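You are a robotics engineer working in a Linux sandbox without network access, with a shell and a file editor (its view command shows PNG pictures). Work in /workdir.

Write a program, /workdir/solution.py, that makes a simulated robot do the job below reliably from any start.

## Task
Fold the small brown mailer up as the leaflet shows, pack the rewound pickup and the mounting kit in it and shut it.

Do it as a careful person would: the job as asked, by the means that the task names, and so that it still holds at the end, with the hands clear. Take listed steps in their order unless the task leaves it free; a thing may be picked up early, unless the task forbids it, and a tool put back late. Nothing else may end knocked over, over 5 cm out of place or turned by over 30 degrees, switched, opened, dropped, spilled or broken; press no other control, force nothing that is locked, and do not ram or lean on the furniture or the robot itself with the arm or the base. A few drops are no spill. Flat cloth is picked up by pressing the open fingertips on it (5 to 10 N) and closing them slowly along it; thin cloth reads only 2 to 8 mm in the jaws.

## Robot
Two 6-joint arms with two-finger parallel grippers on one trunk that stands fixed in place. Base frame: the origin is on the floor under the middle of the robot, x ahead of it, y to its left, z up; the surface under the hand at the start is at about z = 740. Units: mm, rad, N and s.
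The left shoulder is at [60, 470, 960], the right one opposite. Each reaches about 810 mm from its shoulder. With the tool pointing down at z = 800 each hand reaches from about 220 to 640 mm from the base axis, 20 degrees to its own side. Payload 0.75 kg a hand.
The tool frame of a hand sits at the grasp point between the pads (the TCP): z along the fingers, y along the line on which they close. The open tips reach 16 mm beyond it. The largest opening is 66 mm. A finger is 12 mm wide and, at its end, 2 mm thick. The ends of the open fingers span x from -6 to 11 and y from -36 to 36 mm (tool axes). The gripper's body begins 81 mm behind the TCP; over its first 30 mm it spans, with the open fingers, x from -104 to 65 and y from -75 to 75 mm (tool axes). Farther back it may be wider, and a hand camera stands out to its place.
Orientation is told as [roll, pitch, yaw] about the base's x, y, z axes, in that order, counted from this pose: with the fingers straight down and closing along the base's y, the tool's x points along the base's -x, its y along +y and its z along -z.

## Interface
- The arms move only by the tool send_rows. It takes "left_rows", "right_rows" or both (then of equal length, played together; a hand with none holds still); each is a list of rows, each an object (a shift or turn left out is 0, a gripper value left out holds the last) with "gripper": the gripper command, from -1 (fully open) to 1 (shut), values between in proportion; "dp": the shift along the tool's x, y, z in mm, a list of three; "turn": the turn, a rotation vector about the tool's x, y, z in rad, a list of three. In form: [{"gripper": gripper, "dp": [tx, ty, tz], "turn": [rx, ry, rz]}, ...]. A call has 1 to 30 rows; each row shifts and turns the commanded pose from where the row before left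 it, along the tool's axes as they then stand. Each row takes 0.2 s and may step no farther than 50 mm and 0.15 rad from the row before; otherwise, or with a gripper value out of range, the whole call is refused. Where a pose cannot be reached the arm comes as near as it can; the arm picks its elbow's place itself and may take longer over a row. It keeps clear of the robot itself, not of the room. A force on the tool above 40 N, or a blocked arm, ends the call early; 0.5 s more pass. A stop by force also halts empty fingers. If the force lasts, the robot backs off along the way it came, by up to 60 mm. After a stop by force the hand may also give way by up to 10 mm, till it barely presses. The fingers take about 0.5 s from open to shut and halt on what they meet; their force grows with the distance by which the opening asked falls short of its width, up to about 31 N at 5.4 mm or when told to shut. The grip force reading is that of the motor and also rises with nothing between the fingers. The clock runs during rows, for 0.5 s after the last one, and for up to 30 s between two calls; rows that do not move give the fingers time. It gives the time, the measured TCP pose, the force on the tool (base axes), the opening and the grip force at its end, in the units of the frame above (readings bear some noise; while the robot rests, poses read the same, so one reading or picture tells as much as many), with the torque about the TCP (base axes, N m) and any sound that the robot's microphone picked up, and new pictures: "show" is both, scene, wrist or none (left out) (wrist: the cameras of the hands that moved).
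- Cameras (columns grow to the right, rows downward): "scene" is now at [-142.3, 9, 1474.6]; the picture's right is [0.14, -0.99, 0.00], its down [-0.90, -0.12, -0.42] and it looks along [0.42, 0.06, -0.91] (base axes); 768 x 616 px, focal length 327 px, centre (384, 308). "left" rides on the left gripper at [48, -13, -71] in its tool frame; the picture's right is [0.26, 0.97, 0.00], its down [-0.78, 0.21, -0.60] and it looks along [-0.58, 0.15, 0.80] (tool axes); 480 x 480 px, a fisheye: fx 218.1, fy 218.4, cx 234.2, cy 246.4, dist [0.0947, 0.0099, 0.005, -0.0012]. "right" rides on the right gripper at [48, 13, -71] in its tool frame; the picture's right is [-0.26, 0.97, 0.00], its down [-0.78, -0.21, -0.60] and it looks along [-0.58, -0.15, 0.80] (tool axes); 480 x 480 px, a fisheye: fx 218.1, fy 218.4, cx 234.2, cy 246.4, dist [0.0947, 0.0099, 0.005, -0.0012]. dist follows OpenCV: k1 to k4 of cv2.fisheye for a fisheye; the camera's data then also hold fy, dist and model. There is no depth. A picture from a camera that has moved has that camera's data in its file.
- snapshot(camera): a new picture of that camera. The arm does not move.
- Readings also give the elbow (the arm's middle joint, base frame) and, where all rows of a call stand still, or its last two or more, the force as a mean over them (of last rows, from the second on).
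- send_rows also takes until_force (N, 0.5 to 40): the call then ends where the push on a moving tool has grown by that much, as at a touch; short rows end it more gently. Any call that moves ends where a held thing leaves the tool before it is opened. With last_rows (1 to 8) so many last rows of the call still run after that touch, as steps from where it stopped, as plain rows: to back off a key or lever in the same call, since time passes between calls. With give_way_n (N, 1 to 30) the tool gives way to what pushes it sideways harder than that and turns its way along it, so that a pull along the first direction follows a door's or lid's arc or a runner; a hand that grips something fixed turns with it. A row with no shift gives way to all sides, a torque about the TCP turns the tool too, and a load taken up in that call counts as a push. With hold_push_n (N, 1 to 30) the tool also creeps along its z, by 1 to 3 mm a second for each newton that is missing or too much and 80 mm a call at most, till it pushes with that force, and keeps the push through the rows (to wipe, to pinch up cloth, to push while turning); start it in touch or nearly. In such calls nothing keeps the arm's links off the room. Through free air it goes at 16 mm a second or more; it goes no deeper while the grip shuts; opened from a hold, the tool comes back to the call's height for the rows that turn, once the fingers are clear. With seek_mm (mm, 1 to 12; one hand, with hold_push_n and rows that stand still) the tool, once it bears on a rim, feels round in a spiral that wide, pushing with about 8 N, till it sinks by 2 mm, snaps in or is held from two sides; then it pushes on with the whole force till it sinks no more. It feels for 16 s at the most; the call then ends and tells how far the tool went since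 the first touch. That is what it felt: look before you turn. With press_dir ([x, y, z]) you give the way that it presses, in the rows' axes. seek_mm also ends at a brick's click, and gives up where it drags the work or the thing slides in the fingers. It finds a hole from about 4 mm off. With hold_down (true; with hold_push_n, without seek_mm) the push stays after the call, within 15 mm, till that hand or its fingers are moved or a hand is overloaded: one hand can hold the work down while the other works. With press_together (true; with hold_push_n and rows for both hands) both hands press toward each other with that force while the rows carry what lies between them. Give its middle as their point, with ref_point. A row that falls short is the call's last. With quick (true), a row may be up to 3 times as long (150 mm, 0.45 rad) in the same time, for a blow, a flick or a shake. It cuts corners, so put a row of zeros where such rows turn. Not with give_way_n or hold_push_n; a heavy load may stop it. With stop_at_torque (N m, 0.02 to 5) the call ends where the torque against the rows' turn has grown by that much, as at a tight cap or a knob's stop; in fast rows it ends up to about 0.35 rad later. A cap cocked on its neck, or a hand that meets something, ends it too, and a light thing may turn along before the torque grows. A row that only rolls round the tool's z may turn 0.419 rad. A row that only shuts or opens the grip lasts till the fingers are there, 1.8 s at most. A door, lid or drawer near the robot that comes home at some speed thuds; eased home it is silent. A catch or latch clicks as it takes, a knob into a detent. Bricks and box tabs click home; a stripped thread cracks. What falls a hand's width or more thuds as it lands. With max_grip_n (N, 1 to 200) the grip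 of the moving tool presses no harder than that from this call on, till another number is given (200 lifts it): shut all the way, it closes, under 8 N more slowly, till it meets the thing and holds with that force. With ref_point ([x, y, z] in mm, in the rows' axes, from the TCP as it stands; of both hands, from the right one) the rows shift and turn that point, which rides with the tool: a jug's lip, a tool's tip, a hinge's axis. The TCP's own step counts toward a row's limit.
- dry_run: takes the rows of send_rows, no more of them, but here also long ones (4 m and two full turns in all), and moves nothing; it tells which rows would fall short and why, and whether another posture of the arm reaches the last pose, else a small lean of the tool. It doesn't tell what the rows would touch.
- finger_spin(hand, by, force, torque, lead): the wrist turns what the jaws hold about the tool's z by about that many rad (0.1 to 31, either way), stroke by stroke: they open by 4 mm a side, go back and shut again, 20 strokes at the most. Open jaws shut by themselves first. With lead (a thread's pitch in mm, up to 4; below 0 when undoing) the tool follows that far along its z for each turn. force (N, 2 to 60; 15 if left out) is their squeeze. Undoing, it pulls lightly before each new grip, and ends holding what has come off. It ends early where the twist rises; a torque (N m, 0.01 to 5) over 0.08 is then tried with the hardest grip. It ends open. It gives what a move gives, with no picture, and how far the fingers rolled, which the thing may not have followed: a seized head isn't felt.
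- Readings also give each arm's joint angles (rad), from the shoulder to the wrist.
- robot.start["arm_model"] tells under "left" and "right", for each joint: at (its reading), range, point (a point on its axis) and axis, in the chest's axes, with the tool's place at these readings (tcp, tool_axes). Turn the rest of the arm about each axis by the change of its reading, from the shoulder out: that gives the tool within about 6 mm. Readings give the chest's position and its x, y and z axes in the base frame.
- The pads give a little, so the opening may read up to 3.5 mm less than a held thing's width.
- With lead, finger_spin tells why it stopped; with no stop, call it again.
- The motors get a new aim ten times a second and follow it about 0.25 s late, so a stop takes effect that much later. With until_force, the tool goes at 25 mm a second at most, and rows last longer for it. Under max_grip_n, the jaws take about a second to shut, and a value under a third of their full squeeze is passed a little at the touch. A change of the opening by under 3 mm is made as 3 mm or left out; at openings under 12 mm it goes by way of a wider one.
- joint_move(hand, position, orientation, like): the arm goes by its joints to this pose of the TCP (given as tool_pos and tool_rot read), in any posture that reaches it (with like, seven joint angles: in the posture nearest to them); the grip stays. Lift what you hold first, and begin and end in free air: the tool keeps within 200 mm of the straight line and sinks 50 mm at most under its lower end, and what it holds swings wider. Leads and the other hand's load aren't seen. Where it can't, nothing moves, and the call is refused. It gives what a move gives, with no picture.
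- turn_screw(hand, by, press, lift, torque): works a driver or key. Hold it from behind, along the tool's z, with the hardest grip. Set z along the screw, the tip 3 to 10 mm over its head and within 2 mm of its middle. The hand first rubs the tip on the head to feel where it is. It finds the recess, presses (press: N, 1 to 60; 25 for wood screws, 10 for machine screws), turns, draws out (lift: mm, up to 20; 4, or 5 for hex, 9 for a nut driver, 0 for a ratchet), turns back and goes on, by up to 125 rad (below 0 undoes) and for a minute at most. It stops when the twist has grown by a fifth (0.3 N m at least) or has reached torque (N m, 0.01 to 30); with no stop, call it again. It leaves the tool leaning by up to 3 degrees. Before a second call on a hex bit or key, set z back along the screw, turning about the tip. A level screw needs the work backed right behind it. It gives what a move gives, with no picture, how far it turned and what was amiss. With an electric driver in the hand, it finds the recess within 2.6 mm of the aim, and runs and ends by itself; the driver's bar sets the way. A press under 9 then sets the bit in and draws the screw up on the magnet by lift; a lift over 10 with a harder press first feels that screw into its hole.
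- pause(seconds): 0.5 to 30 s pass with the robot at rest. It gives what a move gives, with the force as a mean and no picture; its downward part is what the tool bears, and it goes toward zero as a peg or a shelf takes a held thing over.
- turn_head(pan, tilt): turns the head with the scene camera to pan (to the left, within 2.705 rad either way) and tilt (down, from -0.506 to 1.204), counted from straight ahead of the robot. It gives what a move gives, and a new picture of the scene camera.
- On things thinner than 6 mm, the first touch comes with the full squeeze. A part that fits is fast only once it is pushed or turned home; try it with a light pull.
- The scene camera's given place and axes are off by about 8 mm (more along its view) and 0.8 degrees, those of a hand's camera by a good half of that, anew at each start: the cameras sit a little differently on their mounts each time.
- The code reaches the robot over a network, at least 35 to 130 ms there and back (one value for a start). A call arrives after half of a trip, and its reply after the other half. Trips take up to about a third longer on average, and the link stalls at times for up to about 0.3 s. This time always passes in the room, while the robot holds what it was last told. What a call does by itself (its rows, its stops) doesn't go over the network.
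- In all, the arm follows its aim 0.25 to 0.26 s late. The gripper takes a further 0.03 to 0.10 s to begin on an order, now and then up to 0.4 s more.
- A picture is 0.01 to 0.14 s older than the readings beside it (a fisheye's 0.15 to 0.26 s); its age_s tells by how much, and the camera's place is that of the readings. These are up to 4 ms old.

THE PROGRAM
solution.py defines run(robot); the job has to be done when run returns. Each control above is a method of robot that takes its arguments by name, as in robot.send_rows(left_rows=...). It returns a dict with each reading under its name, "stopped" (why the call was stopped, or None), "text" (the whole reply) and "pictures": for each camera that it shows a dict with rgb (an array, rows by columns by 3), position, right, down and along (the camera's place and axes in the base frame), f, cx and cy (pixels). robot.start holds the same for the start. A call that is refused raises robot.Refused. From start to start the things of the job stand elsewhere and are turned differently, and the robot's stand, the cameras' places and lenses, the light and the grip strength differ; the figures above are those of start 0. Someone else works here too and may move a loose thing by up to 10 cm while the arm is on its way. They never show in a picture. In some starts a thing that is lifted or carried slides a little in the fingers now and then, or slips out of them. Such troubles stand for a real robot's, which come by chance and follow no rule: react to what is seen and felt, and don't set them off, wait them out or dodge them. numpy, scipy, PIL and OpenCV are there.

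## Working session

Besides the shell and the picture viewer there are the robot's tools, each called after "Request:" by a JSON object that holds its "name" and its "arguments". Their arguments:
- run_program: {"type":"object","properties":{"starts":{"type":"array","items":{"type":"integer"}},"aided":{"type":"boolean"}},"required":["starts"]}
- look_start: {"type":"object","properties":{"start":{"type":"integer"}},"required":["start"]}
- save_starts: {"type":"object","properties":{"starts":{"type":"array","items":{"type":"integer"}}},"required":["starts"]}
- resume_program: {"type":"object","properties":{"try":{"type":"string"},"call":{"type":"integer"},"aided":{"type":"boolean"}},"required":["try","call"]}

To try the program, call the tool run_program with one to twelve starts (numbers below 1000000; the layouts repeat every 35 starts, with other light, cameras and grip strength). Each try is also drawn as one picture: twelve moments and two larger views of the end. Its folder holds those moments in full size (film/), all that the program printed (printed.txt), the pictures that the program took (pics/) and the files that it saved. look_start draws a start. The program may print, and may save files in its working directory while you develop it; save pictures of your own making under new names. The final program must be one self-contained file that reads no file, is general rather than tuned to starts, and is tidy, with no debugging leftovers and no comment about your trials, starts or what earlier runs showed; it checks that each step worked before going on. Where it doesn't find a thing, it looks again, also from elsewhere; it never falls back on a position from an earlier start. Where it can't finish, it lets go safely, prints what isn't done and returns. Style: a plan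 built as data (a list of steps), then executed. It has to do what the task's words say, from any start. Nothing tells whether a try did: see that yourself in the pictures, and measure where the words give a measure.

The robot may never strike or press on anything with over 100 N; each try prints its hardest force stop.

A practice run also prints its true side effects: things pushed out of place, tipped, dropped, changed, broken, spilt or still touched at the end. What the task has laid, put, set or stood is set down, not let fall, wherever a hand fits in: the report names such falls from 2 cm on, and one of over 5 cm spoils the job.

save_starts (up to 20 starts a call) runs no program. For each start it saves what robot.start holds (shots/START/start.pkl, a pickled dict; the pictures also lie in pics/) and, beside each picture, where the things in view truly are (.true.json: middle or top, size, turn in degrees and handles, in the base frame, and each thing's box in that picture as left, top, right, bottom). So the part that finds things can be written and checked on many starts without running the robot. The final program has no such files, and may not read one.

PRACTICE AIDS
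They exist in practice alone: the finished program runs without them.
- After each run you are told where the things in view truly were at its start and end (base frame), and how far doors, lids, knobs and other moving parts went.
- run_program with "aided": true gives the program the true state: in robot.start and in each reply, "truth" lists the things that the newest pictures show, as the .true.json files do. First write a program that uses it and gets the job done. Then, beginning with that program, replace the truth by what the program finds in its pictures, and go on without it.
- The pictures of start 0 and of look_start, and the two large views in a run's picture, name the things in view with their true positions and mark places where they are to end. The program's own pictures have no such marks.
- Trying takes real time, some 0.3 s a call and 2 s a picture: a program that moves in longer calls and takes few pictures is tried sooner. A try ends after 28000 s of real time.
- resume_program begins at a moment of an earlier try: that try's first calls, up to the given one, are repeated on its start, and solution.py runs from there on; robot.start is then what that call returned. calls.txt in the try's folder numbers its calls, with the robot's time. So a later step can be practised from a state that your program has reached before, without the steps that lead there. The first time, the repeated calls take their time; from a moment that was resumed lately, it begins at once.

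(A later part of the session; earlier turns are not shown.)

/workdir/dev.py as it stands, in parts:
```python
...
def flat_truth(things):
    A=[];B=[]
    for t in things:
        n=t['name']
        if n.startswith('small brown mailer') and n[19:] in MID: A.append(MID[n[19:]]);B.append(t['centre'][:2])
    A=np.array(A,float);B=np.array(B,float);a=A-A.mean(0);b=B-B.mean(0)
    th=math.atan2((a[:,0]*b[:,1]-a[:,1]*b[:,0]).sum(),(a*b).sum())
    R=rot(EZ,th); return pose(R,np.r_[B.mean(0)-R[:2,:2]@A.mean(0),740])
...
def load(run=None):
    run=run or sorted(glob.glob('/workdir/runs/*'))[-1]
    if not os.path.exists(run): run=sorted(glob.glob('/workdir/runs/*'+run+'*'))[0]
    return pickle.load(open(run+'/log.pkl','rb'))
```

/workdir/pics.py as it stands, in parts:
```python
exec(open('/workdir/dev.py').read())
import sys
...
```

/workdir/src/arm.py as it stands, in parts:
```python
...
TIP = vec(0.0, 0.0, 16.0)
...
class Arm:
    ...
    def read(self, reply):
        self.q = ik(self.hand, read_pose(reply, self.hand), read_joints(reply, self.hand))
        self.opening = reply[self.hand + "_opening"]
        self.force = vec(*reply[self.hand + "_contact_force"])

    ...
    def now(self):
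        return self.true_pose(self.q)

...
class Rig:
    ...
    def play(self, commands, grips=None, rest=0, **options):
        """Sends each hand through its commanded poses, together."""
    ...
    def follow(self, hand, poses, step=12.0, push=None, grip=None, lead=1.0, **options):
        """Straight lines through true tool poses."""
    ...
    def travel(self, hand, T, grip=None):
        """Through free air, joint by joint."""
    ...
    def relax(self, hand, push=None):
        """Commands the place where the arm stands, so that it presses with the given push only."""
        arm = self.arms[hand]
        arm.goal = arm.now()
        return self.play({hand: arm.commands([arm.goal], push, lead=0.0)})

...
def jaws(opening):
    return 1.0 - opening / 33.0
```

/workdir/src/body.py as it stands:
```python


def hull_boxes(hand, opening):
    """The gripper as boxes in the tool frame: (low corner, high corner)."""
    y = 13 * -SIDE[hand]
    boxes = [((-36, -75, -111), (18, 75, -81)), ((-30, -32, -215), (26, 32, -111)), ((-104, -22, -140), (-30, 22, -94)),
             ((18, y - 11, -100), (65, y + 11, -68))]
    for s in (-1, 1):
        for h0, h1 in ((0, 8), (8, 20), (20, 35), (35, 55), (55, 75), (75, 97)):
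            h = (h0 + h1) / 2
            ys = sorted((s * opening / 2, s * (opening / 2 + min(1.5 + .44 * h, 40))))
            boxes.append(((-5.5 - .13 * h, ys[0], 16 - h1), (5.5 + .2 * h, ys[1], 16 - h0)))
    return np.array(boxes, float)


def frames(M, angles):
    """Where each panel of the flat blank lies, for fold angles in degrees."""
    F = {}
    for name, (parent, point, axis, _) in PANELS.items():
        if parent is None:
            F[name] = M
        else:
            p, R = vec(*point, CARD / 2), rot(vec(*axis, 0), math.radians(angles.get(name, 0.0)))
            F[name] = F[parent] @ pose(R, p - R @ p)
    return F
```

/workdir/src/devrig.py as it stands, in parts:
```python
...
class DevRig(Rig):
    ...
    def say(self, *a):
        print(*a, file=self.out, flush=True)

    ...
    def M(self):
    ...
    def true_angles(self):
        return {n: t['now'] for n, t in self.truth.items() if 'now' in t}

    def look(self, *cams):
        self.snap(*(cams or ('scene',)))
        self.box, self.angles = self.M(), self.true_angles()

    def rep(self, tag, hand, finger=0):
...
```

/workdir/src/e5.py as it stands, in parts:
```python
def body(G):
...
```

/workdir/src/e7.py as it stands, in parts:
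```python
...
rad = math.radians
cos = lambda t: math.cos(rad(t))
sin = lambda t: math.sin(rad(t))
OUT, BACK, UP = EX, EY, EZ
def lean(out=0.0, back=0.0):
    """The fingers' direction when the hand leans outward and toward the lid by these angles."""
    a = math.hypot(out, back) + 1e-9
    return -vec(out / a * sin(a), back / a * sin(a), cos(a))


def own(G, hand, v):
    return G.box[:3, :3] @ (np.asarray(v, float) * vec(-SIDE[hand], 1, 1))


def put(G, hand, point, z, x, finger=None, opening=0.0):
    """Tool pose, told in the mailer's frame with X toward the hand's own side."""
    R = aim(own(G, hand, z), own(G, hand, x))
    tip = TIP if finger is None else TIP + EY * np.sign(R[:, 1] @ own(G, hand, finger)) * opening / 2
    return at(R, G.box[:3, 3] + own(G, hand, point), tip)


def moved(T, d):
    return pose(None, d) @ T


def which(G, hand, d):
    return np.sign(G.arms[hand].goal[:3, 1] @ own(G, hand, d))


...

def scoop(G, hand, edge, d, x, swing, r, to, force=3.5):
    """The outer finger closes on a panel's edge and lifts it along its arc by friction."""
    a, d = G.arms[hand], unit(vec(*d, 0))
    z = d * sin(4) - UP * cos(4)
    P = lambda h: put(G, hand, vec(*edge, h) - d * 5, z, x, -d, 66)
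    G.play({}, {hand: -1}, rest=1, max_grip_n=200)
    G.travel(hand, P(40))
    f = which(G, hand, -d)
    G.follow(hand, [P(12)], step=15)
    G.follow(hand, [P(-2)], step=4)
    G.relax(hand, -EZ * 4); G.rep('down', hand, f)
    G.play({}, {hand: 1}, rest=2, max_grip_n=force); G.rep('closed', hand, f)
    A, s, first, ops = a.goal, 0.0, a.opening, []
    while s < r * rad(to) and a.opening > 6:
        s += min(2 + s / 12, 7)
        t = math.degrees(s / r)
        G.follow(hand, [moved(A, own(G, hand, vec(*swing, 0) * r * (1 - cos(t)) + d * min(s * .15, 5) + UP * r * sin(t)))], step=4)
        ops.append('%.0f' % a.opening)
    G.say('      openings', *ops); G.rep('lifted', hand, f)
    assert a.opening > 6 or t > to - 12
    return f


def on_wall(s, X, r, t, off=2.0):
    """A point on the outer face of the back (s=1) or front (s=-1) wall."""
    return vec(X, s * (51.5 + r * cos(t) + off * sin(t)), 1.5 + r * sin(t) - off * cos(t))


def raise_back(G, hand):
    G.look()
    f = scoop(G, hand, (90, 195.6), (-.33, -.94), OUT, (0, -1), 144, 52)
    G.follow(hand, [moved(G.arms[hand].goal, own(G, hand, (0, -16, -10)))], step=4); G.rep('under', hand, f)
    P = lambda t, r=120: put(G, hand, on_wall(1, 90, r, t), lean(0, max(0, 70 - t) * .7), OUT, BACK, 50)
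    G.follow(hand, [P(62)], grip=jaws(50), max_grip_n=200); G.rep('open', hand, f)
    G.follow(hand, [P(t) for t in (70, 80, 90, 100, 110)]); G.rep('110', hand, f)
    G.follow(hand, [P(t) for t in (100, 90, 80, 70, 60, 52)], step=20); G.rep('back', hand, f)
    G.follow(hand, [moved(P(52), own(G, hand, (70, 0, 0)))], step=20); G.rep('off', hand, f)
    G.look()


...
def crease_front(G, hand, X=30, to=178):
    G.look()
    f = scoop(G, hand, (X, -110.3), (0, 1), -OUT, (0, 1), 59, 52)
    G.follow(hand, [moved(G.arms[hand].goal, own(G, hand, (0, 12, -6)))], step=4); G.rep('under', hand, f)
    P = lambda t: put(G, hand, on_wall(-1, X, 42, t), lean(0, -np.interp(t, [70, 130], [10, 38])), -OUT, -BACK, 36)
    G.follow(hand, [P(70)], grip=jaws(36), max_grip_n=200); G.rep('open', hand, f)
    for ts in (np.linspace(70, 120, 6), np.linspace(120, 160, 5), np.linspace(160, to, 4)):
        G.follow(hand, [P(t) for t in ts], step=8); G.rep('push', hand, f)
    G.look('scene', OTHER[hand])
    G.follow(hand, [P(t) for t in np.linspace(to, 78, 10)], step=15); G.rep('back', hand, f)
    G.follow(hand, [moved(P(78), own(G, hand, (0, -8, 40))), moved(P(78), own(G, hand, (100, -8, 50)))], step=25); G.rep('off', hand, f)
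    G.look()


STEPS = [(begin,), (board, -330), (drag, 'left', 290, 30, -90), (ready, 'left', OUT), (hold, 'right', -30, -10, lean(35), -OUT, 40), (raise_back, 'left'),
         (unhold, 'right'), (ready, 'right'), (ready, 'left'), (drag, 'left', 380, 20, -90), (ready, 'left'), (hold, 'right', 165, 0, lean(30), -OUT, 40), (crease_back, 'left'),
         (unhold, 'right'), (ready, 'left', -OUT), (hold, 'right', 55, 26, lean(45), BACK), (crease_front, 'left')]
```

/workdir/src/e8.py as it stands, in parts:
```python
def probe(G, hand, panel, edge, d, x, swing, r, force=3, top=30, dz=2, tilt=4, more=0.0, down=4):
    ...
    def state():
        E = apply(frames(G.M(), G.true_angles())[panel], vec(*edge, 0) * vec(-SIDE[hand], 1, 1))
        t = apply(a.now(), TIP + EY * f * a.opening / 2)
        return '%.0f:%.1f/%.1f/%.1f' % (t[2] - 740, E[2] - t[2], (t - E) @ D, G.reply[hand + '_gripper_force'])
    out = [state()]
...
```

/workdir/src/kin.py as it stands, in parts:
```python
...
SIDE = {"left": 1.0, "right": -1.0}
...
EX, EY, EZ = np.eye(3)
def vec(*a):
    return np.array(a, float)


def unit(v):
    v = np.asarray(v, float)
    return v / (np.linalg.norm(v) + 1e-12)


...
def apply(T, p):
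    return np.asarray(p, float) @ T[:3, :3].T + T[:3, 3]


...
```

```bash
cd /workdir && cat > sc.py <<'E'
import sys
exec(open('/workdir/dev.py').read()); exec(open('/workdir/src/body.py').read())
def tname(n): return n.replace('small brown mailer', '').replace(' wall', '').replace(' lid', ' ' if 'wing' in n else ' lid').replace(' flap', '').strip().replace('  ', ' ')
L=load(sys.argv[1]); a,b=int(sys.argv[2]),int(sys.argv[3]); h=sys.argv[4]
for d in L:
    if 'cmd' in d and a<=d['n']<=b:
        tr={tname(t['name']):t for t in d.get('truth') or []}
        T=d['now'][h]; o=d[h+'_opening']
        print(d['n'],d['time'],'tips',apply(T,TIP+EY*o/2)-(0,0,740),apply(T,TIP-EY*o/2)-(0,0,740),'err',T[:3,3]-d['goal'][h][:3,3],o,d[h+'_gripper_force'],{k:t['now'] for k,t in tr.items() if abs(t.get('now',0))>.15},tr['']['centre'][:2])
E
python3 sc.py 017 32 41 left; python3 sc.py 016 32 41 left
```

```text
32 45.5 tips [489.65 133.36  -0.96] [424.31 131.25   3.07] err [ 0.  -0.1 -0.2] 65.5 0.0 {} [292.0, 34.0]
33 52.0 tips [481.86 136.93   0.2 ] [443.44 135.27   2.05] err [ 5.44  3.69 -0.12] 38.5 2.9 {'left wing': -0.5, 'lid': 0.3} [291.0, 33.0]
34 52.8 tips [481.31 136.97   3.83] [443.19 135.49   5.73] err [5.38 3.89 1.53] 38.2 2.7 {'left wing': 0.2, 'back': 1.3, 'lid': 0.7} [291.0, 33.0]
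35 53.6 tips [480.98 137.13   5.42] [442.85 135.64   7.24] err [5.35 4.23 0.92] 38.2 2.3 {'left wing': 0.4, 'back': 1.8, 'lid': 1.0} [291.0, 33.0]
36 55.0 tips [480.38 136.96   9.51] [444.85 135.51  11.23] err [6.48 4.15 2.62] 35.6 2.4 {'left wing': 1.2, 'back': 2.7, 'lid': 1.8} [290.0, 32.0]
37 55.7 tips [479.87 137.2   14.02] [447.13 135.82  15.44] err [7.77 4.62 4.44] 32.8 3.6 {'left wing': 1.7, 'back': 3.6, 'lid': 3.3} [290.0, 32.0]
38 56.5 tips [479.34 138.16  14.6 ] [446.31 136.72  16.17] err [7.75 5.68 2.34] 33.1 4.5 {'left wing': 1.7, 'back': 3.6, 'lid': 3.3} [290.0, 32.0]
39 57.5 tips [469.1  133.54  16.54] [440.38 132.54  18.39] err [0.63 1.42 1.44] 28.8 0.1 {'left wing': 1.3} [290.0, 32.0]
40 58.3 tips [462.98 132.34  18.51] [446.42 131.81  19.54] err [ 1.37  0.72 -0.21] 16.6 0.1 {'left wing': 1.3} [290.0, 32.0]
41 59.0 tips [452.52 132.49  22.17] [452.52 132.49  22.17] err [ 0.15  1.27 -0.53] 0.0 9.8 {'left wing': 1.3} [290.0, 32.0]
32 45.5 tips [489.47 133.26  -0.99] [423.74 131.     3.22] err [-0.  -0.1 -0.2] 65.9 0.0 {} [292.0, 34.0]
33 51.5 tips [481.01 137.11   0.31] [443.7  135.38   2.23] err [ 5.54  3.99 -0.04] 37.4 3.5 {'left wing': -0.6, 'back': 0.2, 'lid': 0.3} [290.0, 32.0]
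34 52.2 tips [480.58 137.33   3.74] [443.57 135.8    5.72] err [5.31 4.29 1.43] 37.1 3.4 {'left wing': 0.4, 'back': 1.4, 'lid': 0.7} [290.0, 32.0]
35 53.0 tips [479.82 137.64   5.18] [443.2  136.13   7.21] err [4.82 4.59 0.89] 36.7 2.9 {'left wing': 0.7, 'back': 1.7, 'lid': 1.0} [290.0, 32.0]
36 53.8 tips [479.85 137.51   7.04] [443.23 136.01   9.  ] err [4.89 4.5  0.72] 36.7 2.5 {'left wing': 0.8, 'back': 2.2, 'lid': 1.3} [290.0, 32.0]
37 54.5 tips [480.08 137.21   8.94] [443.76 135.73  10.89] err [5.36 4.21 0.61] 36.4 1.4 {'left wing': 1.1, 'back': 2.7, 'lid': 1.7} [290.0, 32.0]
38 55.8 tips [479.18 137.6   12.42] [445.05 136.14  14.22] err [5.67 4.63 2.02] 34.2 2.6 {'left wing': 1.5, 'back': 3.4, 'lid': 2.6} [290.0, 32.0]
39 56.6 tips [479.07 137.56  12.92] [444.95 136.17  14.71] err [5.71 4.63 0.51] 34.2 2.0 {'left wing': 1.5, 'back': 3.7, 'lid': 2.7} [290.0, 32.0]
40 57.4 tips [479.03 137.57  15.8 ] [444.9  136.19  17.6 ] err [5.85 4.63 1.39] 34.2 2.2 {'left wing': 1.9, 'back': 4.3, 'lid': 3.3} [290.0, 32.0]
41 58.1 tips [478.59 137.81  17.68] [444.47 136.36  19.48] err [5.64 4.83 1.28] 34.2 2.1 {'left wing': 2.2, 'back': 4.9, 'lid': 3.7} [290.0, 32.0]
```

```bash
cd /workdir && cat > src/e8.py <<'E'


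def probe(G, hand, panel, edge, d, x, swing, r, trials):
  for close, dz, tilt in trials:
    G.look()
    d = unit(vec(*d[:2], 0))
    a = G.arms[hand]
    z = d * sin(tilt) - UP * cos(tilt)
    P = lambda h: put(G, hand, vec(*edge, h) - d * 5, z, x, -d, 66)
    G.travel(hand, P(25), grip=-1)
    f = which(G, hand, -d)
    G.follow(hand, [P(10), P(-2)], step=4)
    G.relax(hand, -EZ * 4)
    D = own(G, hand, d)
    def state():
        E = apply(frames(G.M(), G.true_angles())[panel], vec(*edge, 0) * vec(-SIDE[hand], 1, 1))
        t = apply(a.now(), TIP + EY * f * a.opening / 2)
        return '%.0f:%.1f/%.0f/%.0f' % (t[2] - 740, E[2] - t[2], (a.goal[:3, 3] - a.now()[:3, 3]) @ D, G.reply[hand + '_gripper_force']), E[2] - t[2] > -4
    G.play({}, {hand: jaws(66 - 2 * (5 + close))}, rest=1)
    out = [state()[0]]
    A = a.goal
    for h in np.arange(dz, 30.1, dz):
        G.follow(hand, [moved(A, own(G, hand, vec(*swing, 0) * (r - math.sqrt(r * r - h * h)) + UP * h))], step=3)
        s, ok = state()
        out.append(s)
        if not ok:
            break
    G.say('OK  ' if ok else 'SLIP', close, dz, tilt, ' '.join(out[:2] + out[2:][-3:]))
    G.follow(hand, [moved(a.goal, EZ * 10 - D * 10)], grip=-1)


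STEPS = [(begin,), (board, -330), (drag, 'left', 290, 30, -90), (ready, 'left', OUT), (hold, 'right', -30, -10, lean(35), -OUT, 40),
         (probe, 'left', 'left wing', (90, 195.6), (-.33, -.94), OUT, (0, -1), 144,
          [(c, dz, 4) for dz in (3, 30) for c in (3, 5, 7, 9, 12)] + [(c, 30, t) for t in (3, 8) for c in (5, 8)]),
         (probe, 'left', 'left wing', (85, 198), (0, -1), OUT, (0, -1), 144, [(c, 30, 4) for c in (4, 6, 8, 11)]),
         (probe, 'left', 'left inner', (205.7, -22), (-1, 0), -BACK, (-1, 0), 122, [(c, 30, 4) for c in (3, 5, 7, 9, 12)]),
         ]
E
./mk -r 015 26 kin.py cam.py model.py body.py arm.py devrig.py e7.py e8.py
```

```text
(no output)
```

Request:
{"name": "resume_program", "arguments": {"try": "015_start7", "call": 26, "aided": true}}

```text
start 7: the program ran to its end; ended at 259 s after 190 calls; force stops 0; side effects: parcel goods was pushed out of place; pickup mailer is still touched; picture: runs/018_start7/film.png
truly, at the start (base frame, mm): small brown mailer middle [302.0, 68.0, 741.0], turned -88.0 degrees; rewound pickup middle [410.0, -174.0, 756.0], turned 130.0 degrees; small brown mailer inside top [306.0, 68.0, 743.0], turned -88.0 degrees; mounting kit middle [347.0, -226.0, 756.0], turned 130.0 degrees; small brown mailer back wall middle [383.0, 71.0, 741.0], turned to -0.0 degrees (shut 90.0, open 0.0); small brown mailer left back ear middle [378.0, 173.0, 741.0], turned to 0.0 degrees (shut 90.0, open 0.0); small brown mailer left outer wall middle [298.0, 181.0, 741.0], turned to -0.0 degrees (shut 90.0, open 0.0); small brown mailer front wall middle [222.0, 65.0, 741.0], turned to 0.0 degrees (shut 90.0, open 0.0); small brown mailer left wall top middle [297.0, 214.0, 741.0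], turned to -0.0 degrees (shut 90.0, open 0.0); small brown mailer left front ear middle [219.0, 168.0, 741.0], turned to -0.0 degrees (shut 90.0, open 0.0); small brown mailer lid middle [463.0, 74.0, 741.0], turned to -0.0 degrees (shut 90.0, open 0.0); small brown mailer right back ear middle [385.0, -31.0, 741.0], turned to 0.0 degrees (shut 90.0, open 0.0); small brown mailer left lid wing middle [459.0, 167.0, 741.0], turned to 0.0 degrees (shut 90.0, open 0.0); small brown mailer left inner wall middle [296.0, 246.0, 741.0], turned to -0.0 degrees (shut 90.0, open 0.0); small brown mailer right outer wall middle [306.0, -45.0, 741.0], turned to -0.0 degrees (shut 90.0, open 0.0); small brown mailer right front ear middle [226.0, -37.0, 741.0], turned to -0.0 degrees (shut 90.0, open 0.0)
truly, at the end (base frame, mm): small brown mailer middle [274.0, 30.0, 741.0], turned -77.0 degrees; rewound pickup middle [412.0, -306.0, 756.0], turned 126.0 degrees; small brown mailer inside top [278.0, 31.0, 743.0], turned -77.0 degrees; mounting kit middle [346.0, -354.0, 756.0], turned 126.0 degrees; small brown mailer back wall middle [353.0, 49.0, 742.0], turned to 0.5 degrees (shut 90.0, open 0.0); small brown mailer front wall middle [195.0, 11.0, 742.0], turned to 0.1 degrees (shut 90.0, open 0.0); small brown mailer left outer wall middle [248.0, 140.0, 742.0], turned to 0.1 degrees (shut 90.0, open 0.0); small brown mailer left back ear middle [327.0, 148.0, 742.0], turned to 0.0 degrees (shut 90.0, open 0.0); small brown mailer left front ear middle [173.0, 111.0, 742.0], turned to 0.0 degrees (shut 90.0, open 0.0); small brown mailer left wall top middle [240.0, 172.0, 742.0], turned to -0.0 degrees (shut 90.0, open 0.0); small brown mailer left inner wall middle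 [233.0, 203.0, 742.0], turned to -0.0 degrees (shut 90.0, open 0.0); small brown mailer right outer wall middle [300.0, -80.0, 742.0], turned to 0.3 degrees (shut 90.0, open 0.0); small brown mailer right back ear middle [375.0, -51.0, 742.0], turned to 0.1 degrees (shut 90.0, open 0.0); small brown mailer right front ear middle [220.0, -88.0, 742.0], turned to 0.1 degrees (shut 90.0, open 0.0); small brown mailer lid middle [430.0, 67.0, 742.0], turned to -0.8 degrees (shut 90.0, open 0.0); small brown mailer right wall top middle [308.0, -112.0, 742.0], turned to 0.1 degrees (shut 90.0, open 0.0)
truly, parts that move: small brown mailer back wall turns from 90 (shut) to 0 (open) degrees: -0 at the start, -0 to 9.1 on the way, 0.5 at the end; small brown mailer left back ear turns from 90 (shut) to 0 (open) degrees: 0 at the start, 0 to 0 on the way, 0 at the end; small brown mailer left outer wall turns from 90 (shut) to 0 (open) degrees: -0 at the start, -0 to 0.1 on the way, 0.1 at the end; small brown mailer front wall turns from 90 (shut) to 0 (open) degrees: 0 at the start, 0 to 0.1 on the way, 0.1 at the end; small brown mailer left wall top turns from 90 (shut) to 0 (open) degrees: -0 at the start, -0 to -0 on the way, -0 at the end; small brown mailer left front ear turns from 90 (shut) to 0 (open) degrees: -0 at the start, -0 to -0 on the way, 0 at the end; small brown mailer lid turns from 90 (shut) to 0 (open) degrees: -0 at the start, -0.8 to 7.6 on the way, -0.8 at the end; small brown mailer right back ear turns from 90 (shut) to 0 (open) degrees: 0 at the start, 0 to 0.1 on the way, 0.1 at the end
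```

```bash
cd /workdir && ./o | grep -v '^--'
```

```text
SLIP 3 3 4 -1:0.6/2/2 2:1.2/2/0 5:-4.7/-1/0
SLIP 5 3 4 -0:1.2/4/2 3:1.4/4/1 5:-4.6/0/0
OK   7 3 4 -0:1.3/6/2 5:1.5/6/2 26:1.1/5/2 28:1.3/5/2 31:0.9/5/2
OK   9 3 4 0:0.9/8/3 6:1.1/7/3 26:1.1/6/2 27:1.0/7/2 32:1.0/6/2
OK   12 3 4 0:0.6/9/5 7:1.0/9/3 27:0.9/9/2 30:0.7/8/2 32:1.0/8/4
SLIP 3 30 4 -0:0.5/3/2 30:-30.0/1/0
OK   5 30 4 -1:0.8/6/2 31:1.1/5/2
OK   7 30 4 0:0.8/7/2 32:1.0/7/1
SLIP 9 30 4 0:0.7/8/4 31:-30.1/1/0
OK   12 30 4 0:0.7/10/5 34:0.6/9/3
SLIP 5 30 3 -0:0.7/5/2 32:-31.6/1/0
SLIP 8 30 3 0:-0.3/7/3 31:-30.2/1/0
SLIP 5 30 8 1:0.5/5/1 33:-32.1/2/0
SLIP 8 30 8 0:0.3/6/1 33:-32.9/1/0
SLIP 4 30 4 -1:0.8/3/1 31:-31.0/0/0
OK   6 30 4 -1:1.4/6/3 32:1.3/5/1
OK   8 30 4 -0:1.0/7/3 33:1.4/6/2
OK   11 30 4 -0:0.2/7/5 33:0.6/6/2
SLIP 3 30 4 56:-55.9/-0/0 94:-94.1/-6/0
SLIP 5 30 4 63:-62.4/-1/0 102:-101.4/-7/0
SLIP 7 30 4 62:-61.8/1/0 103:-102.5/-7/0
SLIP 9 30 4 65:-64.6/-1/0 103:-103.2/-8/0
SLIP 12 30 4 68:-67.5/-0/0 106:-105.7/-7/0
```

```bash
cd /workdir
python3 - <<'E'
s=open('src/e7.py').read()
a=s.index('def scoop'); b=s.index('def on_wall')
s=s[:a]+'''JAW = 38


def scoop(G, hand, edge, d, x, swing, r, most, deeper=20, press=9):
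    """The outer finger presses on a panel's edge, lifts it along its arc by friction and slips behind it."""
    a, d, swing = G.arms[hand], unit(vec(*d, 0)), vec(*swing, 0)
    P = lambda p, tilt=4, o=JAW: put(G, hand, vec(*edge, 0) + p, d * sin(tilt) - UP * cos(tilt), x, -d, o)
    for attempt in range(5):
        G.look()
        wide = JAW + 2 * (press + 5)
        G.travel(hand, P(UP * 25 - d * 5, 4, wide), grip=jaws(wide))
        f = which(G, hand, -d)
        G.follow(hand, [P(UP * 10 - d * 5, 4, wide), P(UP * -2 - d * 5, 4, wide)], step=4)
        G.relax(hand, -EZ * 4); G.rep('down', hand, f)
        G.play({}, {hand: jaws(JAW)}, rest=1)
        s, backs = 0.0, []
        while s < r * rad(68):
            s += min(3 + s / 10, 8)
            t = math.degrees(s / r)
            rr = r - np.interp(t, [42, 66], [0, deeper])
            G.follow(hand, [P(swing * (r - rr * cos(t)) + d * np.interp(t, [50, 70], [press, 0]) + UP * rr * sin(t), np.interp(t, [15, 50], [4, most]))], step=4)
            backs.append((a.goal[:3, 3] - a.now()[:3, 3]) @ own(G, hand, d))
            if t < 35 and backs[-1] < 2.5:
                break
        G.say('      pushed back', *['%.0f' % b for b in backs]); G.rep('lifted', hand, f)
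        if t > 60:
            return f
        G.follow(hand, [moved(a.goal, own(G, hand, UP * 25 - d * 15))], grip=-1)
    assert False


'''+s[b:]
a=s.index("    f = scoop(G, hand, (90, 195.6)"); b=s.index("    G.follow(hand, [P(t) for t in (70, 80, 90, 100, 110)])")
s=s[:a]+'''    f = scoop(G, hand, (88, 196.3), (-.25, -.97), OUT, (0, -1), 145, 22)
    P = lambda t, r=122: put(G, hand, on_wall(1, 88, r, t), lean(0, np.interp(t, [50, 70, 100], [30, 20, 0])), OUT, BACK, JAW)
'''+s[b:]
a=s.index("    f = scoop(G, hand, (X, -110.3)"); b=s.index("    for ts in (np.linspace(70, 120, 6)")
s=s[:a]+'''    f = scoop(G, hand, (X, -110.3), (0, 1), -OUT, (0, 1), 59, 14, 16)
    P = lambda t: put(G, hand, on_wall(-1, X, 42, t), lean(0, -np.interp(t, [70, 130], [14, 38])), -OUT, -BACK, JAW)
'''+s[b:]
s=s.replace("(drag, 'left', 380, 20, -90)","(drag, 'left', 385, 20, -90)")
open('src/e7.py','w').write(s)
E
./mk -r 015 26 kin.py cam.py model.py body.py arm.py devrig.py e7.py
```

```text
(no output)
```

Request:
{"name": "resume_program", "arguments": {"try": "015_start7", "call": 26, "aided": true}}

```text
start 7: the program crashed; ended at 95 s after 59 calls; force stops 0; side effects: parcel goods was pushed out of place; pickup mailer is still touched; picture: runs/019_start7/film.png
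truly, at the start (base frame, mm): small brown mailer middle [302.0, 68.0, 741.0], turned -88.0 degrees; rewound pickup middle [410.0, -174.0, 756.0], turned 130.0 degrees; small brown mailer inside top [306.0, 68.0, 743.0], turned -88.0 degrees; mounting kit middle [347.0, -226.0, 756.0], turned 130.0 degrees; small brown mailer back wall middle [383.0, 71.0, 741.0], turned to -0.0 degrees (shut 90.0, open 0.0); small brown mailer left back ear middle [378.0, 173.0, 741.0], turned to 0.0 degrees (shut 90.0, open 0.0); small brown mailer left outer wall middle [298.0, 181.0, 741.0], turned to -0.0 degrees (shut 90.0, open 0.0); small brown mailer front wall middle [222.0, 65.0, 741.0], turned to 0.0 degrees (shut 90.0, open 0.0); small brown mailer left wall top middle [297.0, 214.0, 741.0], turned to -0.0 degrees (shut 90.0, open 0.0); small brown mailer left front ear middle [219.0, 168.0, 741.0], turned to -0.0 degrees (shut 90.0, open 0.0); small brown mailer lid middle [463.0, 74.0, 741.0], turned to -0.0 degrees (shut 90.0, open 0.0); small brown mailer right back ear middle [385.0, -31.0, 741.0], turned to 0.0 degrees (shut 90.0, open 0.0); small brown mailer left lid wing middle [459.0, 167.0, 741.0], turned to 0.0 degrees (shut 90.0, open 0.0); small brown mailer left inner wall middle [296.0, 246.0, 741.0], turned to -0.0 degrees (shut 90.0, open 0.0); small brown mailer right outer wall middle [306.0, -45.0, 741.0], turned to -0.0 degrees (shut 90.0, open 0.0); small brown mailer right front ear middle [226.0, -37.0, 741.0], turned to -0.0 degrees (shut 90.0, open 0.0)
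truly, at the end (base frame, mm): small brown mailer middle [280.0, 31.0, 741.0], turned -83.0 degrees; rewound pickup middle [412.0, -306.0, 756.0], turned 126.0 degrees; small brown mailer inside top [284.0, 32.0, 743.0], turned -83.0 degrees; mounting kit middle [346.0, -354.0, 756.0], turned 126.0 degrees; small brown mailer front wall middle [200.0, 22.0, 742.0], turned to 0.1 degrees (shut 90.0, open 0.0); small brown mailer left lid wing middle [429.0, 143.0, 742.0], turned to 1.2 degrees (shut 90.0, open 0.0); small brown mailer back wall middle [361.0, 41.0, 742.0], turned to 0.2 degrees (shut 90.0, open 0.0); small brown mailer left outer wall middle [267.0, 143.0, 742.0], turned to 0.1 degrees (shut 90.0, open 0.0); small brown mailer left front ear middle [189.0, 124.0, 742.0], turned to 0.1 degrees (shut 90.0, open 0.0); small brown mailer left back ear middle [347.0, 142.0, 742.0], turned to 0.0 degrees (shut 90.0, open 0.0); small brown mailer lid middle [440.0, 50.0, 742.0], turned to -0.3 degrees (shut 90.0, open 0.0); small brown mailer left wall top middle [263.0, 176.0, 742.0], turned to -0.0 degrees (shut 90.0, open 0.0); small brown mailer tuck flap middle [515.0, 59.0, 742.0], turned to 0.3 degrees (shut 90.0, open 0.0); small brown mailer right outer wall middle [294.0, -81.0, 742.0], turned to 0.2 degrees (shut 90.0, open 0.0); small brown mailer right front ear middle [213.0, -80.0, 742.0], turned to 0.1 degrees (shut 90.0, open 0.0); small brown mailer right back ear middle [371.0, -61.0, 742.0], turned to 0.1 degrees (shut 90.0, open 0.0)
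truly, parts that move: small brown mailer back wall turns from 90 (shut) to 0 (open) degrees: -0 at the start, -0 to 6.6 on the way, 0.2 at the end; small brown mailer left back ear turns from 90 (shut) to 0 (open) degrees: 0 at the start, 0 to 0 on the way, 0 at the end; small brown mailer left outer wall turns from 90 (shut) to 0 (open) degrees: -0 at the start, -0 to 0.1 on the way, 0.1 at the end; small brown mailer front wall turns from 90 (shut) to 0 (open) degrees: 0 at the start, 0 to 0.1 on the way, 0.1 at the end; small brown mailer left wall top turns from 90 (shut) to 0 (open) degrees: -0 at the start, -0 to -0 on the way, -0 at the end; small brown mailer left front ear turns from 90 (shut) to 0 (open) degrees: -0 at the start, -0 to 0.1 on the way, 0.1 at the end; small brown mailer lid turns from 90 (shut) to 0 (open) degrees: -0 at the start, -0.4 to 5 on the way, -0.3 at the end; small brown mailer right back ear turns from 90 (shut) to 0 (open) degrees: 0 at the start, 0 to 0.1 on the way, 0.1 at the end
Traceback (most recent call last):
  File "solution.py", line 555, in run
    G.steps(STEPS)
    ~~~~~~~^^^^^^^
  File "solution.py", line 547, in steps
    f(self, *args)
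    ~^^^^^^^^^^^^^
  File "solution.py", line 682, in raise_back
    f = scoop(G, hand, (88, 196.3), (-.25, -.97), OUT, (0, -1), 145, 22)
  File "solution.py", line 672, in scoop
    assert False
           ^^^^^
AssertionError
```

```bash
cd /workdir && ./o
```

```text
-- 5 raise_back ['left'] from call 26 t 39.4
 31 down    l at -90 202 -1 err -0 -0 -0 F 8 8 4 op 66 |  | 292 34 -88  lw/-0
      pushed back 7 6 6 6 6 6 1
 39 lifted  l at -84 191 29 err 0 1 1 F 12 15 -7 op 38 |  | 289 33 -87  
 44 down    l at -90 199 -1 err -0 -0 -0 F -5 -7 2 op 66 |  | 289 33 -87  lw/+0
      pushed back 7 6 -0
 48 lifted  l at -84 191 10 err -1 -0 0 F 14 15 -8 op 38 |  | 286 32 -86  
 53 down    l at -90 200 -1 err -0 -0 -0 F 4 3 1 op 66 |  | 286 32 -86  lw/+0
      pushed back 8 8 1
 57 lifted  l at -82 192 10 err 0 1 -0 F 13 13 -6 op 38 |  | 284 32 -85  
 62 down    l at -91 200 -1 err -0 -0 -0 F 9 9 3 op 66 |  | 284 32 -85  lw/-0
      pushed back 8 8 8 8 8 8 0
 70 lifted  l at -83 188 28 err 0 0 -0 F 7 7 -6 op 37 |  | 282 32 -84  
 75 down    l at -91 200 -1 err 0 -0 -0 F 2 1 2 op 66 |  | 282 32 -84  lw/-0
      pushed back 8 8 7 7 7 7 4 -1
 84 lifted  l at -82 186 34 err 0 -1 0 F 13 13 -7 op 38 |  | 280 31 -83  
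```

```bash
cd /workdir && python3 - <<'E'
s=open('src/e8.py').read()
s=s[:s.index('STEPS =')]
s=s.replace("def probe(G, hand, panel, edge, d, x, swing, r, trials):","def probe(G, hand, panel, edge, d, x, swing, r, top, trials):").replace("30.1","top + .1")
s+='''TR = [(c, dz, 4) for dz in (3.5, 14) for c in (7, 10, 7, 10)]
STEPS = [(begin,), (board, -330), (drag, 'left', 300, 130, -60), (drag, 'left', 320, 130, -25), (ready, 'left', OUT), (hold, 'right', 10, -20, lean(20, -30), lean(20, -30) * (1, 1, 0), 40),
         (probe, 'left', 'tuck', (0, 261.5), (0, -1), OUT, (0, -1), 205, 42, TR),
         (probe, 'left', 'left back ear', (92, 107), (0, -1), OUT, (0, -1), 56, 14, TR[:4]),
         (unhold, 'right'), (ready, 'right'), (drag, 'left', 380, 40, -50), (ready, 'left'), (hold, 'right', 40, 20, lean(35), -OUT, 40),
         (probe, 'left', 'left inner', (205.7, 22), (-1, 0), BACK, (-1, 0), 122, 42, TR),
         ]
'''
open('src/e8.py','w').write(s)
E
./mk -r 015 9 kin.py cam.py model.py body.py arm.py devrig.py e7.py e8.py
```

```text
(no output)
```

Request:
{"name": "resume_program", "arguments": {"try": "015_start7", "call": 9, "aided": true}}

```text
start 7: the program ran to its end; ended at 286 s after 191 calls; force stops 0; side effects: parcel goods was pushed out of place; picture: runs/020_start7/film.png
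truly, at the start (base frame, mm): small brown mailer middle [302.0, 68.0, 741.0], turned -88.0 degrees; rewound pickup middle [410.0, -174.0, 756.0], turned 130.0 degrees; small brown mailer inside top [306.0, 68.0, 743.0], turned -88.0 degrees; mounting kit middle [347.0, -226.0, 756.0], turned 130.0 degrees; small brown mailer back wall middle [383.0, 71.0, 741.0], turned to -0.0 degrees (shut 90.0, open 0.0); small brown mailer left back ear middle [378.0, 173.0, 741.0], turned to 0.0 degrees (shut 90.0, open 0.0); small brown mailer left outer wall middle [298.0, 181.0, 741.0], turned to -0.0 degrees (shut 90.0, open 0.0); small brown mailer front wall middle [222.0, 65.0, 741.0], turned to 0.0 degrees (shut 90.0, open 0.0); small brown mailer left wall top middle [297.0, 214.0, 741.0], turned to -0.0 degrees (shut 90.0, open 0.0); small brown mailer left front ear middle [219.0, 168.0, 741.0], turned to -0.0 degrees (shut 90.0, open 0.0); small brown mailer lid middle [463.0, 74.0, 741.0], turned to -0.0 degrees (shut 90.0, open 0.0); small brown mailer right back ear middle [385.0, -31.0, 741.0], turned to 0.0 degrees (shut 90.0, open 0.0); small brown mailer left lid wing middle [459.0, 167.0, 741.0], turned to 0.0 degrees (shut 90.0, open 0.0); small brown mailer left inner wall middle [296.0, 246.0, 741.0], turned to -0.0 degrees (shut 90.0, open 0.0); small brown mailer right outer wall middle [306.0, -45.0, 741.0], turned to -0.0 degrees (shut 90.0, open 0.0); small brown mailer right front ear middle [226.0, -37.0, 741.0], turned to -0.0 degrees (shut 90.0, open 0.0)
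truly, at the end (base frame, mm): small brown mailer middle [217.0, 75.0, 742.0], turned -63.0 degrees; rewound pickup middle [412.0, -306.0, 756.0], turned 126.0 degrees; small brown mailer inside top [220.0, 77.0, 743.0], turned -63.0 degrees; mounting kit middle [346.0, -354.0, 756.0], turned 126.0 degrees; small brown mailer back wall middle [289.0, 111.0, 742.0], turned to -0.0 degrees (shut 90.0, open 0.0); small brown mailer right back ear middle [334.0, 19.0, 742.0], turned to 0.0 degrees (shut 90.0, open 0.0); small brown mailer right outer wall middle [268.0, -26.0, 742.0], turned to -0.0 degrees (shut 90.0, open 0.0); small brown mailer front wall middle [145.0, 38.0, 742.0], turned to 0.0 degrees (shut 90.0, open 0.0); small brown mailer right wall top middle [283.0, -55.0, 742.0], turned to 0.0 degrees (shut 90.0, open 0.0); small brown mailer lid middle [360.0, 147.0, 742.0], turned to 0.0 degrees (shut 90.0, open 0.0); small brown mailer right front ear middle [192.0, -52.0, 742.0], turned to 0.0 degrees (shut 90.0, open 0.0); small brown mailer left back ear middle [241.0, 202.0, 742.0], turned to 0.0 degrees (shut 90.0, open 0.0); small brown mailer left outer wall middle [166.0, 176.0, 742.0], turned to -0.0 degrees (shut 90.0, open 0.0); small brown mailer right lid wing middle [402.0, 64.0, 742.0], turned to 0.1 degrees (shut 90.0, open 0.0); small brown mailer right inner wall middle [297.0, -84.0, 742.0], turned to 0.0 degrees (shut 90.0, open 0.0); small brown mailer left front ear middle [99.0, 130.0, 742.0], turned to 0.0 degrees (shut 90.0, open 0.0)
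truly, parts that move: small brown mailer back wall turns from 90 (shut) to 0 (open) degrees: -0 at the start, -0 to -0 on the way, -0 at the end; small brown mailer left back ear turns from 90 (shut) to 0 (open) degrees: 0 at the start, 0 to 0 on the way, 0 at the end; small brown mailer left outer wall turns from 90 (shut) to 0 (open) degrees: -0 at the start, -0 to -0 on the way, -0 at the end; small brown mailer front wall turns from 90 (shut) to 0 (open) degrees: 0 at the start, 0 to 0 on the way, 0 at the end; small brown mailer left wall top turns from 90 (shut) to 0 (open) degrees: -0 at the start, -0 to -0 on the way, -0 at the end; small brown mailer left front ear turns from 90 (shut) to 0 (open) degrees: -0 at the start, -0 to -0 on the way, 0 at the end; small brown mailer lid turns from 90 (shut) to 0 (open) degrees: -0 at the start, -0 to -0 on the way, 0 at the end; small brown mailer right back ear turns from 90 (shut) to 0 (open) degrees: 0 at the start, 0 to 0 on the way, 0 at the end
```

```bash
cd /workdir && ./o 150
```

```text
-- 2 drag ['left', 300, 130, -60] from call 9 t 12.5
 15 slide   l at -29 -2 1 err 0 -1 0 F 11 7 1 op 66 |  | 281 111 -86  base/-0 PLATE18
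 21 slide   l at -24 -0 1 err 1 -1 0 F 9 4 2 op 66 |  | 278 116 -86  base/+0 PLATE19
-- 3 drag ['left', 320, 130, -25] from call 22 t 32.2
 27 slide   l at -5 -14 1 err 3 -6 0 F -5 -9 15 op 66 |  | 305 118 -77  base/-0
 33 slide   l at -5 -24 1 err 3 -6 0 F -3 -7 13 op 66 |  | 315 122 -74  base/-0 front/-0
-- 4 ready ['left', v] from call 34 t 48.3
-- 5 hold ['right', 10, -20, v, v, 40] from call 35 t 50.1
 40 hold    r at 67 -9 40 err 0 -0 -0 F 7 -4 5 op 40 |  | 315 123 -74  PLATE12
-- 6 probe ['left', 'tuck', (0, 261.5), (0, -1), v, (0, -1), 205, 42, [(7, 3.5, 4), (10, 3.5, 4), (7, 3.5, 4), (10, 3.5, 4), (7, 14, 4), (10, 14, 4), 
SLIP 7 3.5 4 -0:0.1/-0/0 4:-4.1/0/0
SLIP 10 3.5 4 0:-0.3/0/0 4:-3.6/-1/0 8:-7.6/-1/0
SLIP 7 3.5 4 -0:0.1/-0/0 4:-4.1/0/0
SLIP 10 3.5 4 -0:0.7/1/7 8:-8.1/2/0
SLIP 7 14 4 -0:0.7/-0/0 16:-15.8/-0/0
SLIP 10 14 4 0:-0.2/0/0 16:-16.3/-1/0
SLIP 7 14 4 -0:0.3/-1/0 16:-16.3/0/0
SLIP 10 14 4 0:-0.3/-0/0 16:-16.3/-0/0
-- 7 probe ['left', 'left back ear', (92, 107), (0, -1), v, (0, -1), 56, 14, [(7, 3.5, 4), (10, 3.5, 4), (7, 3.5, 4), (10, 3.5, 4)]] from call 97 t 12
SLIP 7 3.5 4 0:-0.1/1/0 6:-6.4/1/0
SLIP 10 3.5 4 0:-0.3/-0/0 5:-5.4/-0/0
SLIP 7 3.5 4 -0:0.1/-0/0 6:-6.1/0/0
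SLIP 10 3.5 4 0:-0.1/-0/0 7:-6.7/0/0
-- 8 unhold ['right'] from call 125 t 153.9
-- 9 ready ['right'] from call 126 t 155.7
-- 10 drag ['left', 380, 40, -50] from call 127 t 158.4
132 slide   l at -27 199 14 err -116 89 13 F -11 -6 4 op 66 |  | 217 75 -63  
138 slide   l at -25 199 15 err -114 88 14 F -11 -5 3 op 66 |  | 217 75 -63  
-- 11 ready ['left'] from call 139 t 178.0
-- 12 hold ['right', 40, 20, v, v, 40] from call 140 t 180.6
144 hold    r at 15 33 37 err -3 -4 -3 F 8 -13 4 op 40 |  | 217 75 -63  
-- 13 probe ['left', 'left inner', (205.7, 22), (-1, 0), v, (-1, 0), 122, 42, [(7, 3.5, 4), (10, 3.5, 4), (7, 3.5, 4), (10, 3.5, 4), (7, 14, 4), (10, 
SLIP 7 3.5 4 189:-189.2/-63/0 197:-196.8/-68/0
SLIP 10 3.5 4 189:-189.3/-66/0 194:-194.0/-68/0
SLIP 7 3.5 4 189:-188.8/-66/0 197:-197.2/-70/0
SLIP 10 3.5 4 193:-192.5/-64/0 199:-199.4/-68/0
SLIP 7 14 4 193:-193.1/-66/0 206:-206.2/-70/0
SLIP 10 14 4 191:-191.4/-64/0 204:-204.5/-68/0
SLIP 7 14 4 191:-190.9/-64/0 205:-204.6/-68/0
SLIP 10 14 4 192:-191.8/-64/0 206:-206.5/-67/0
```

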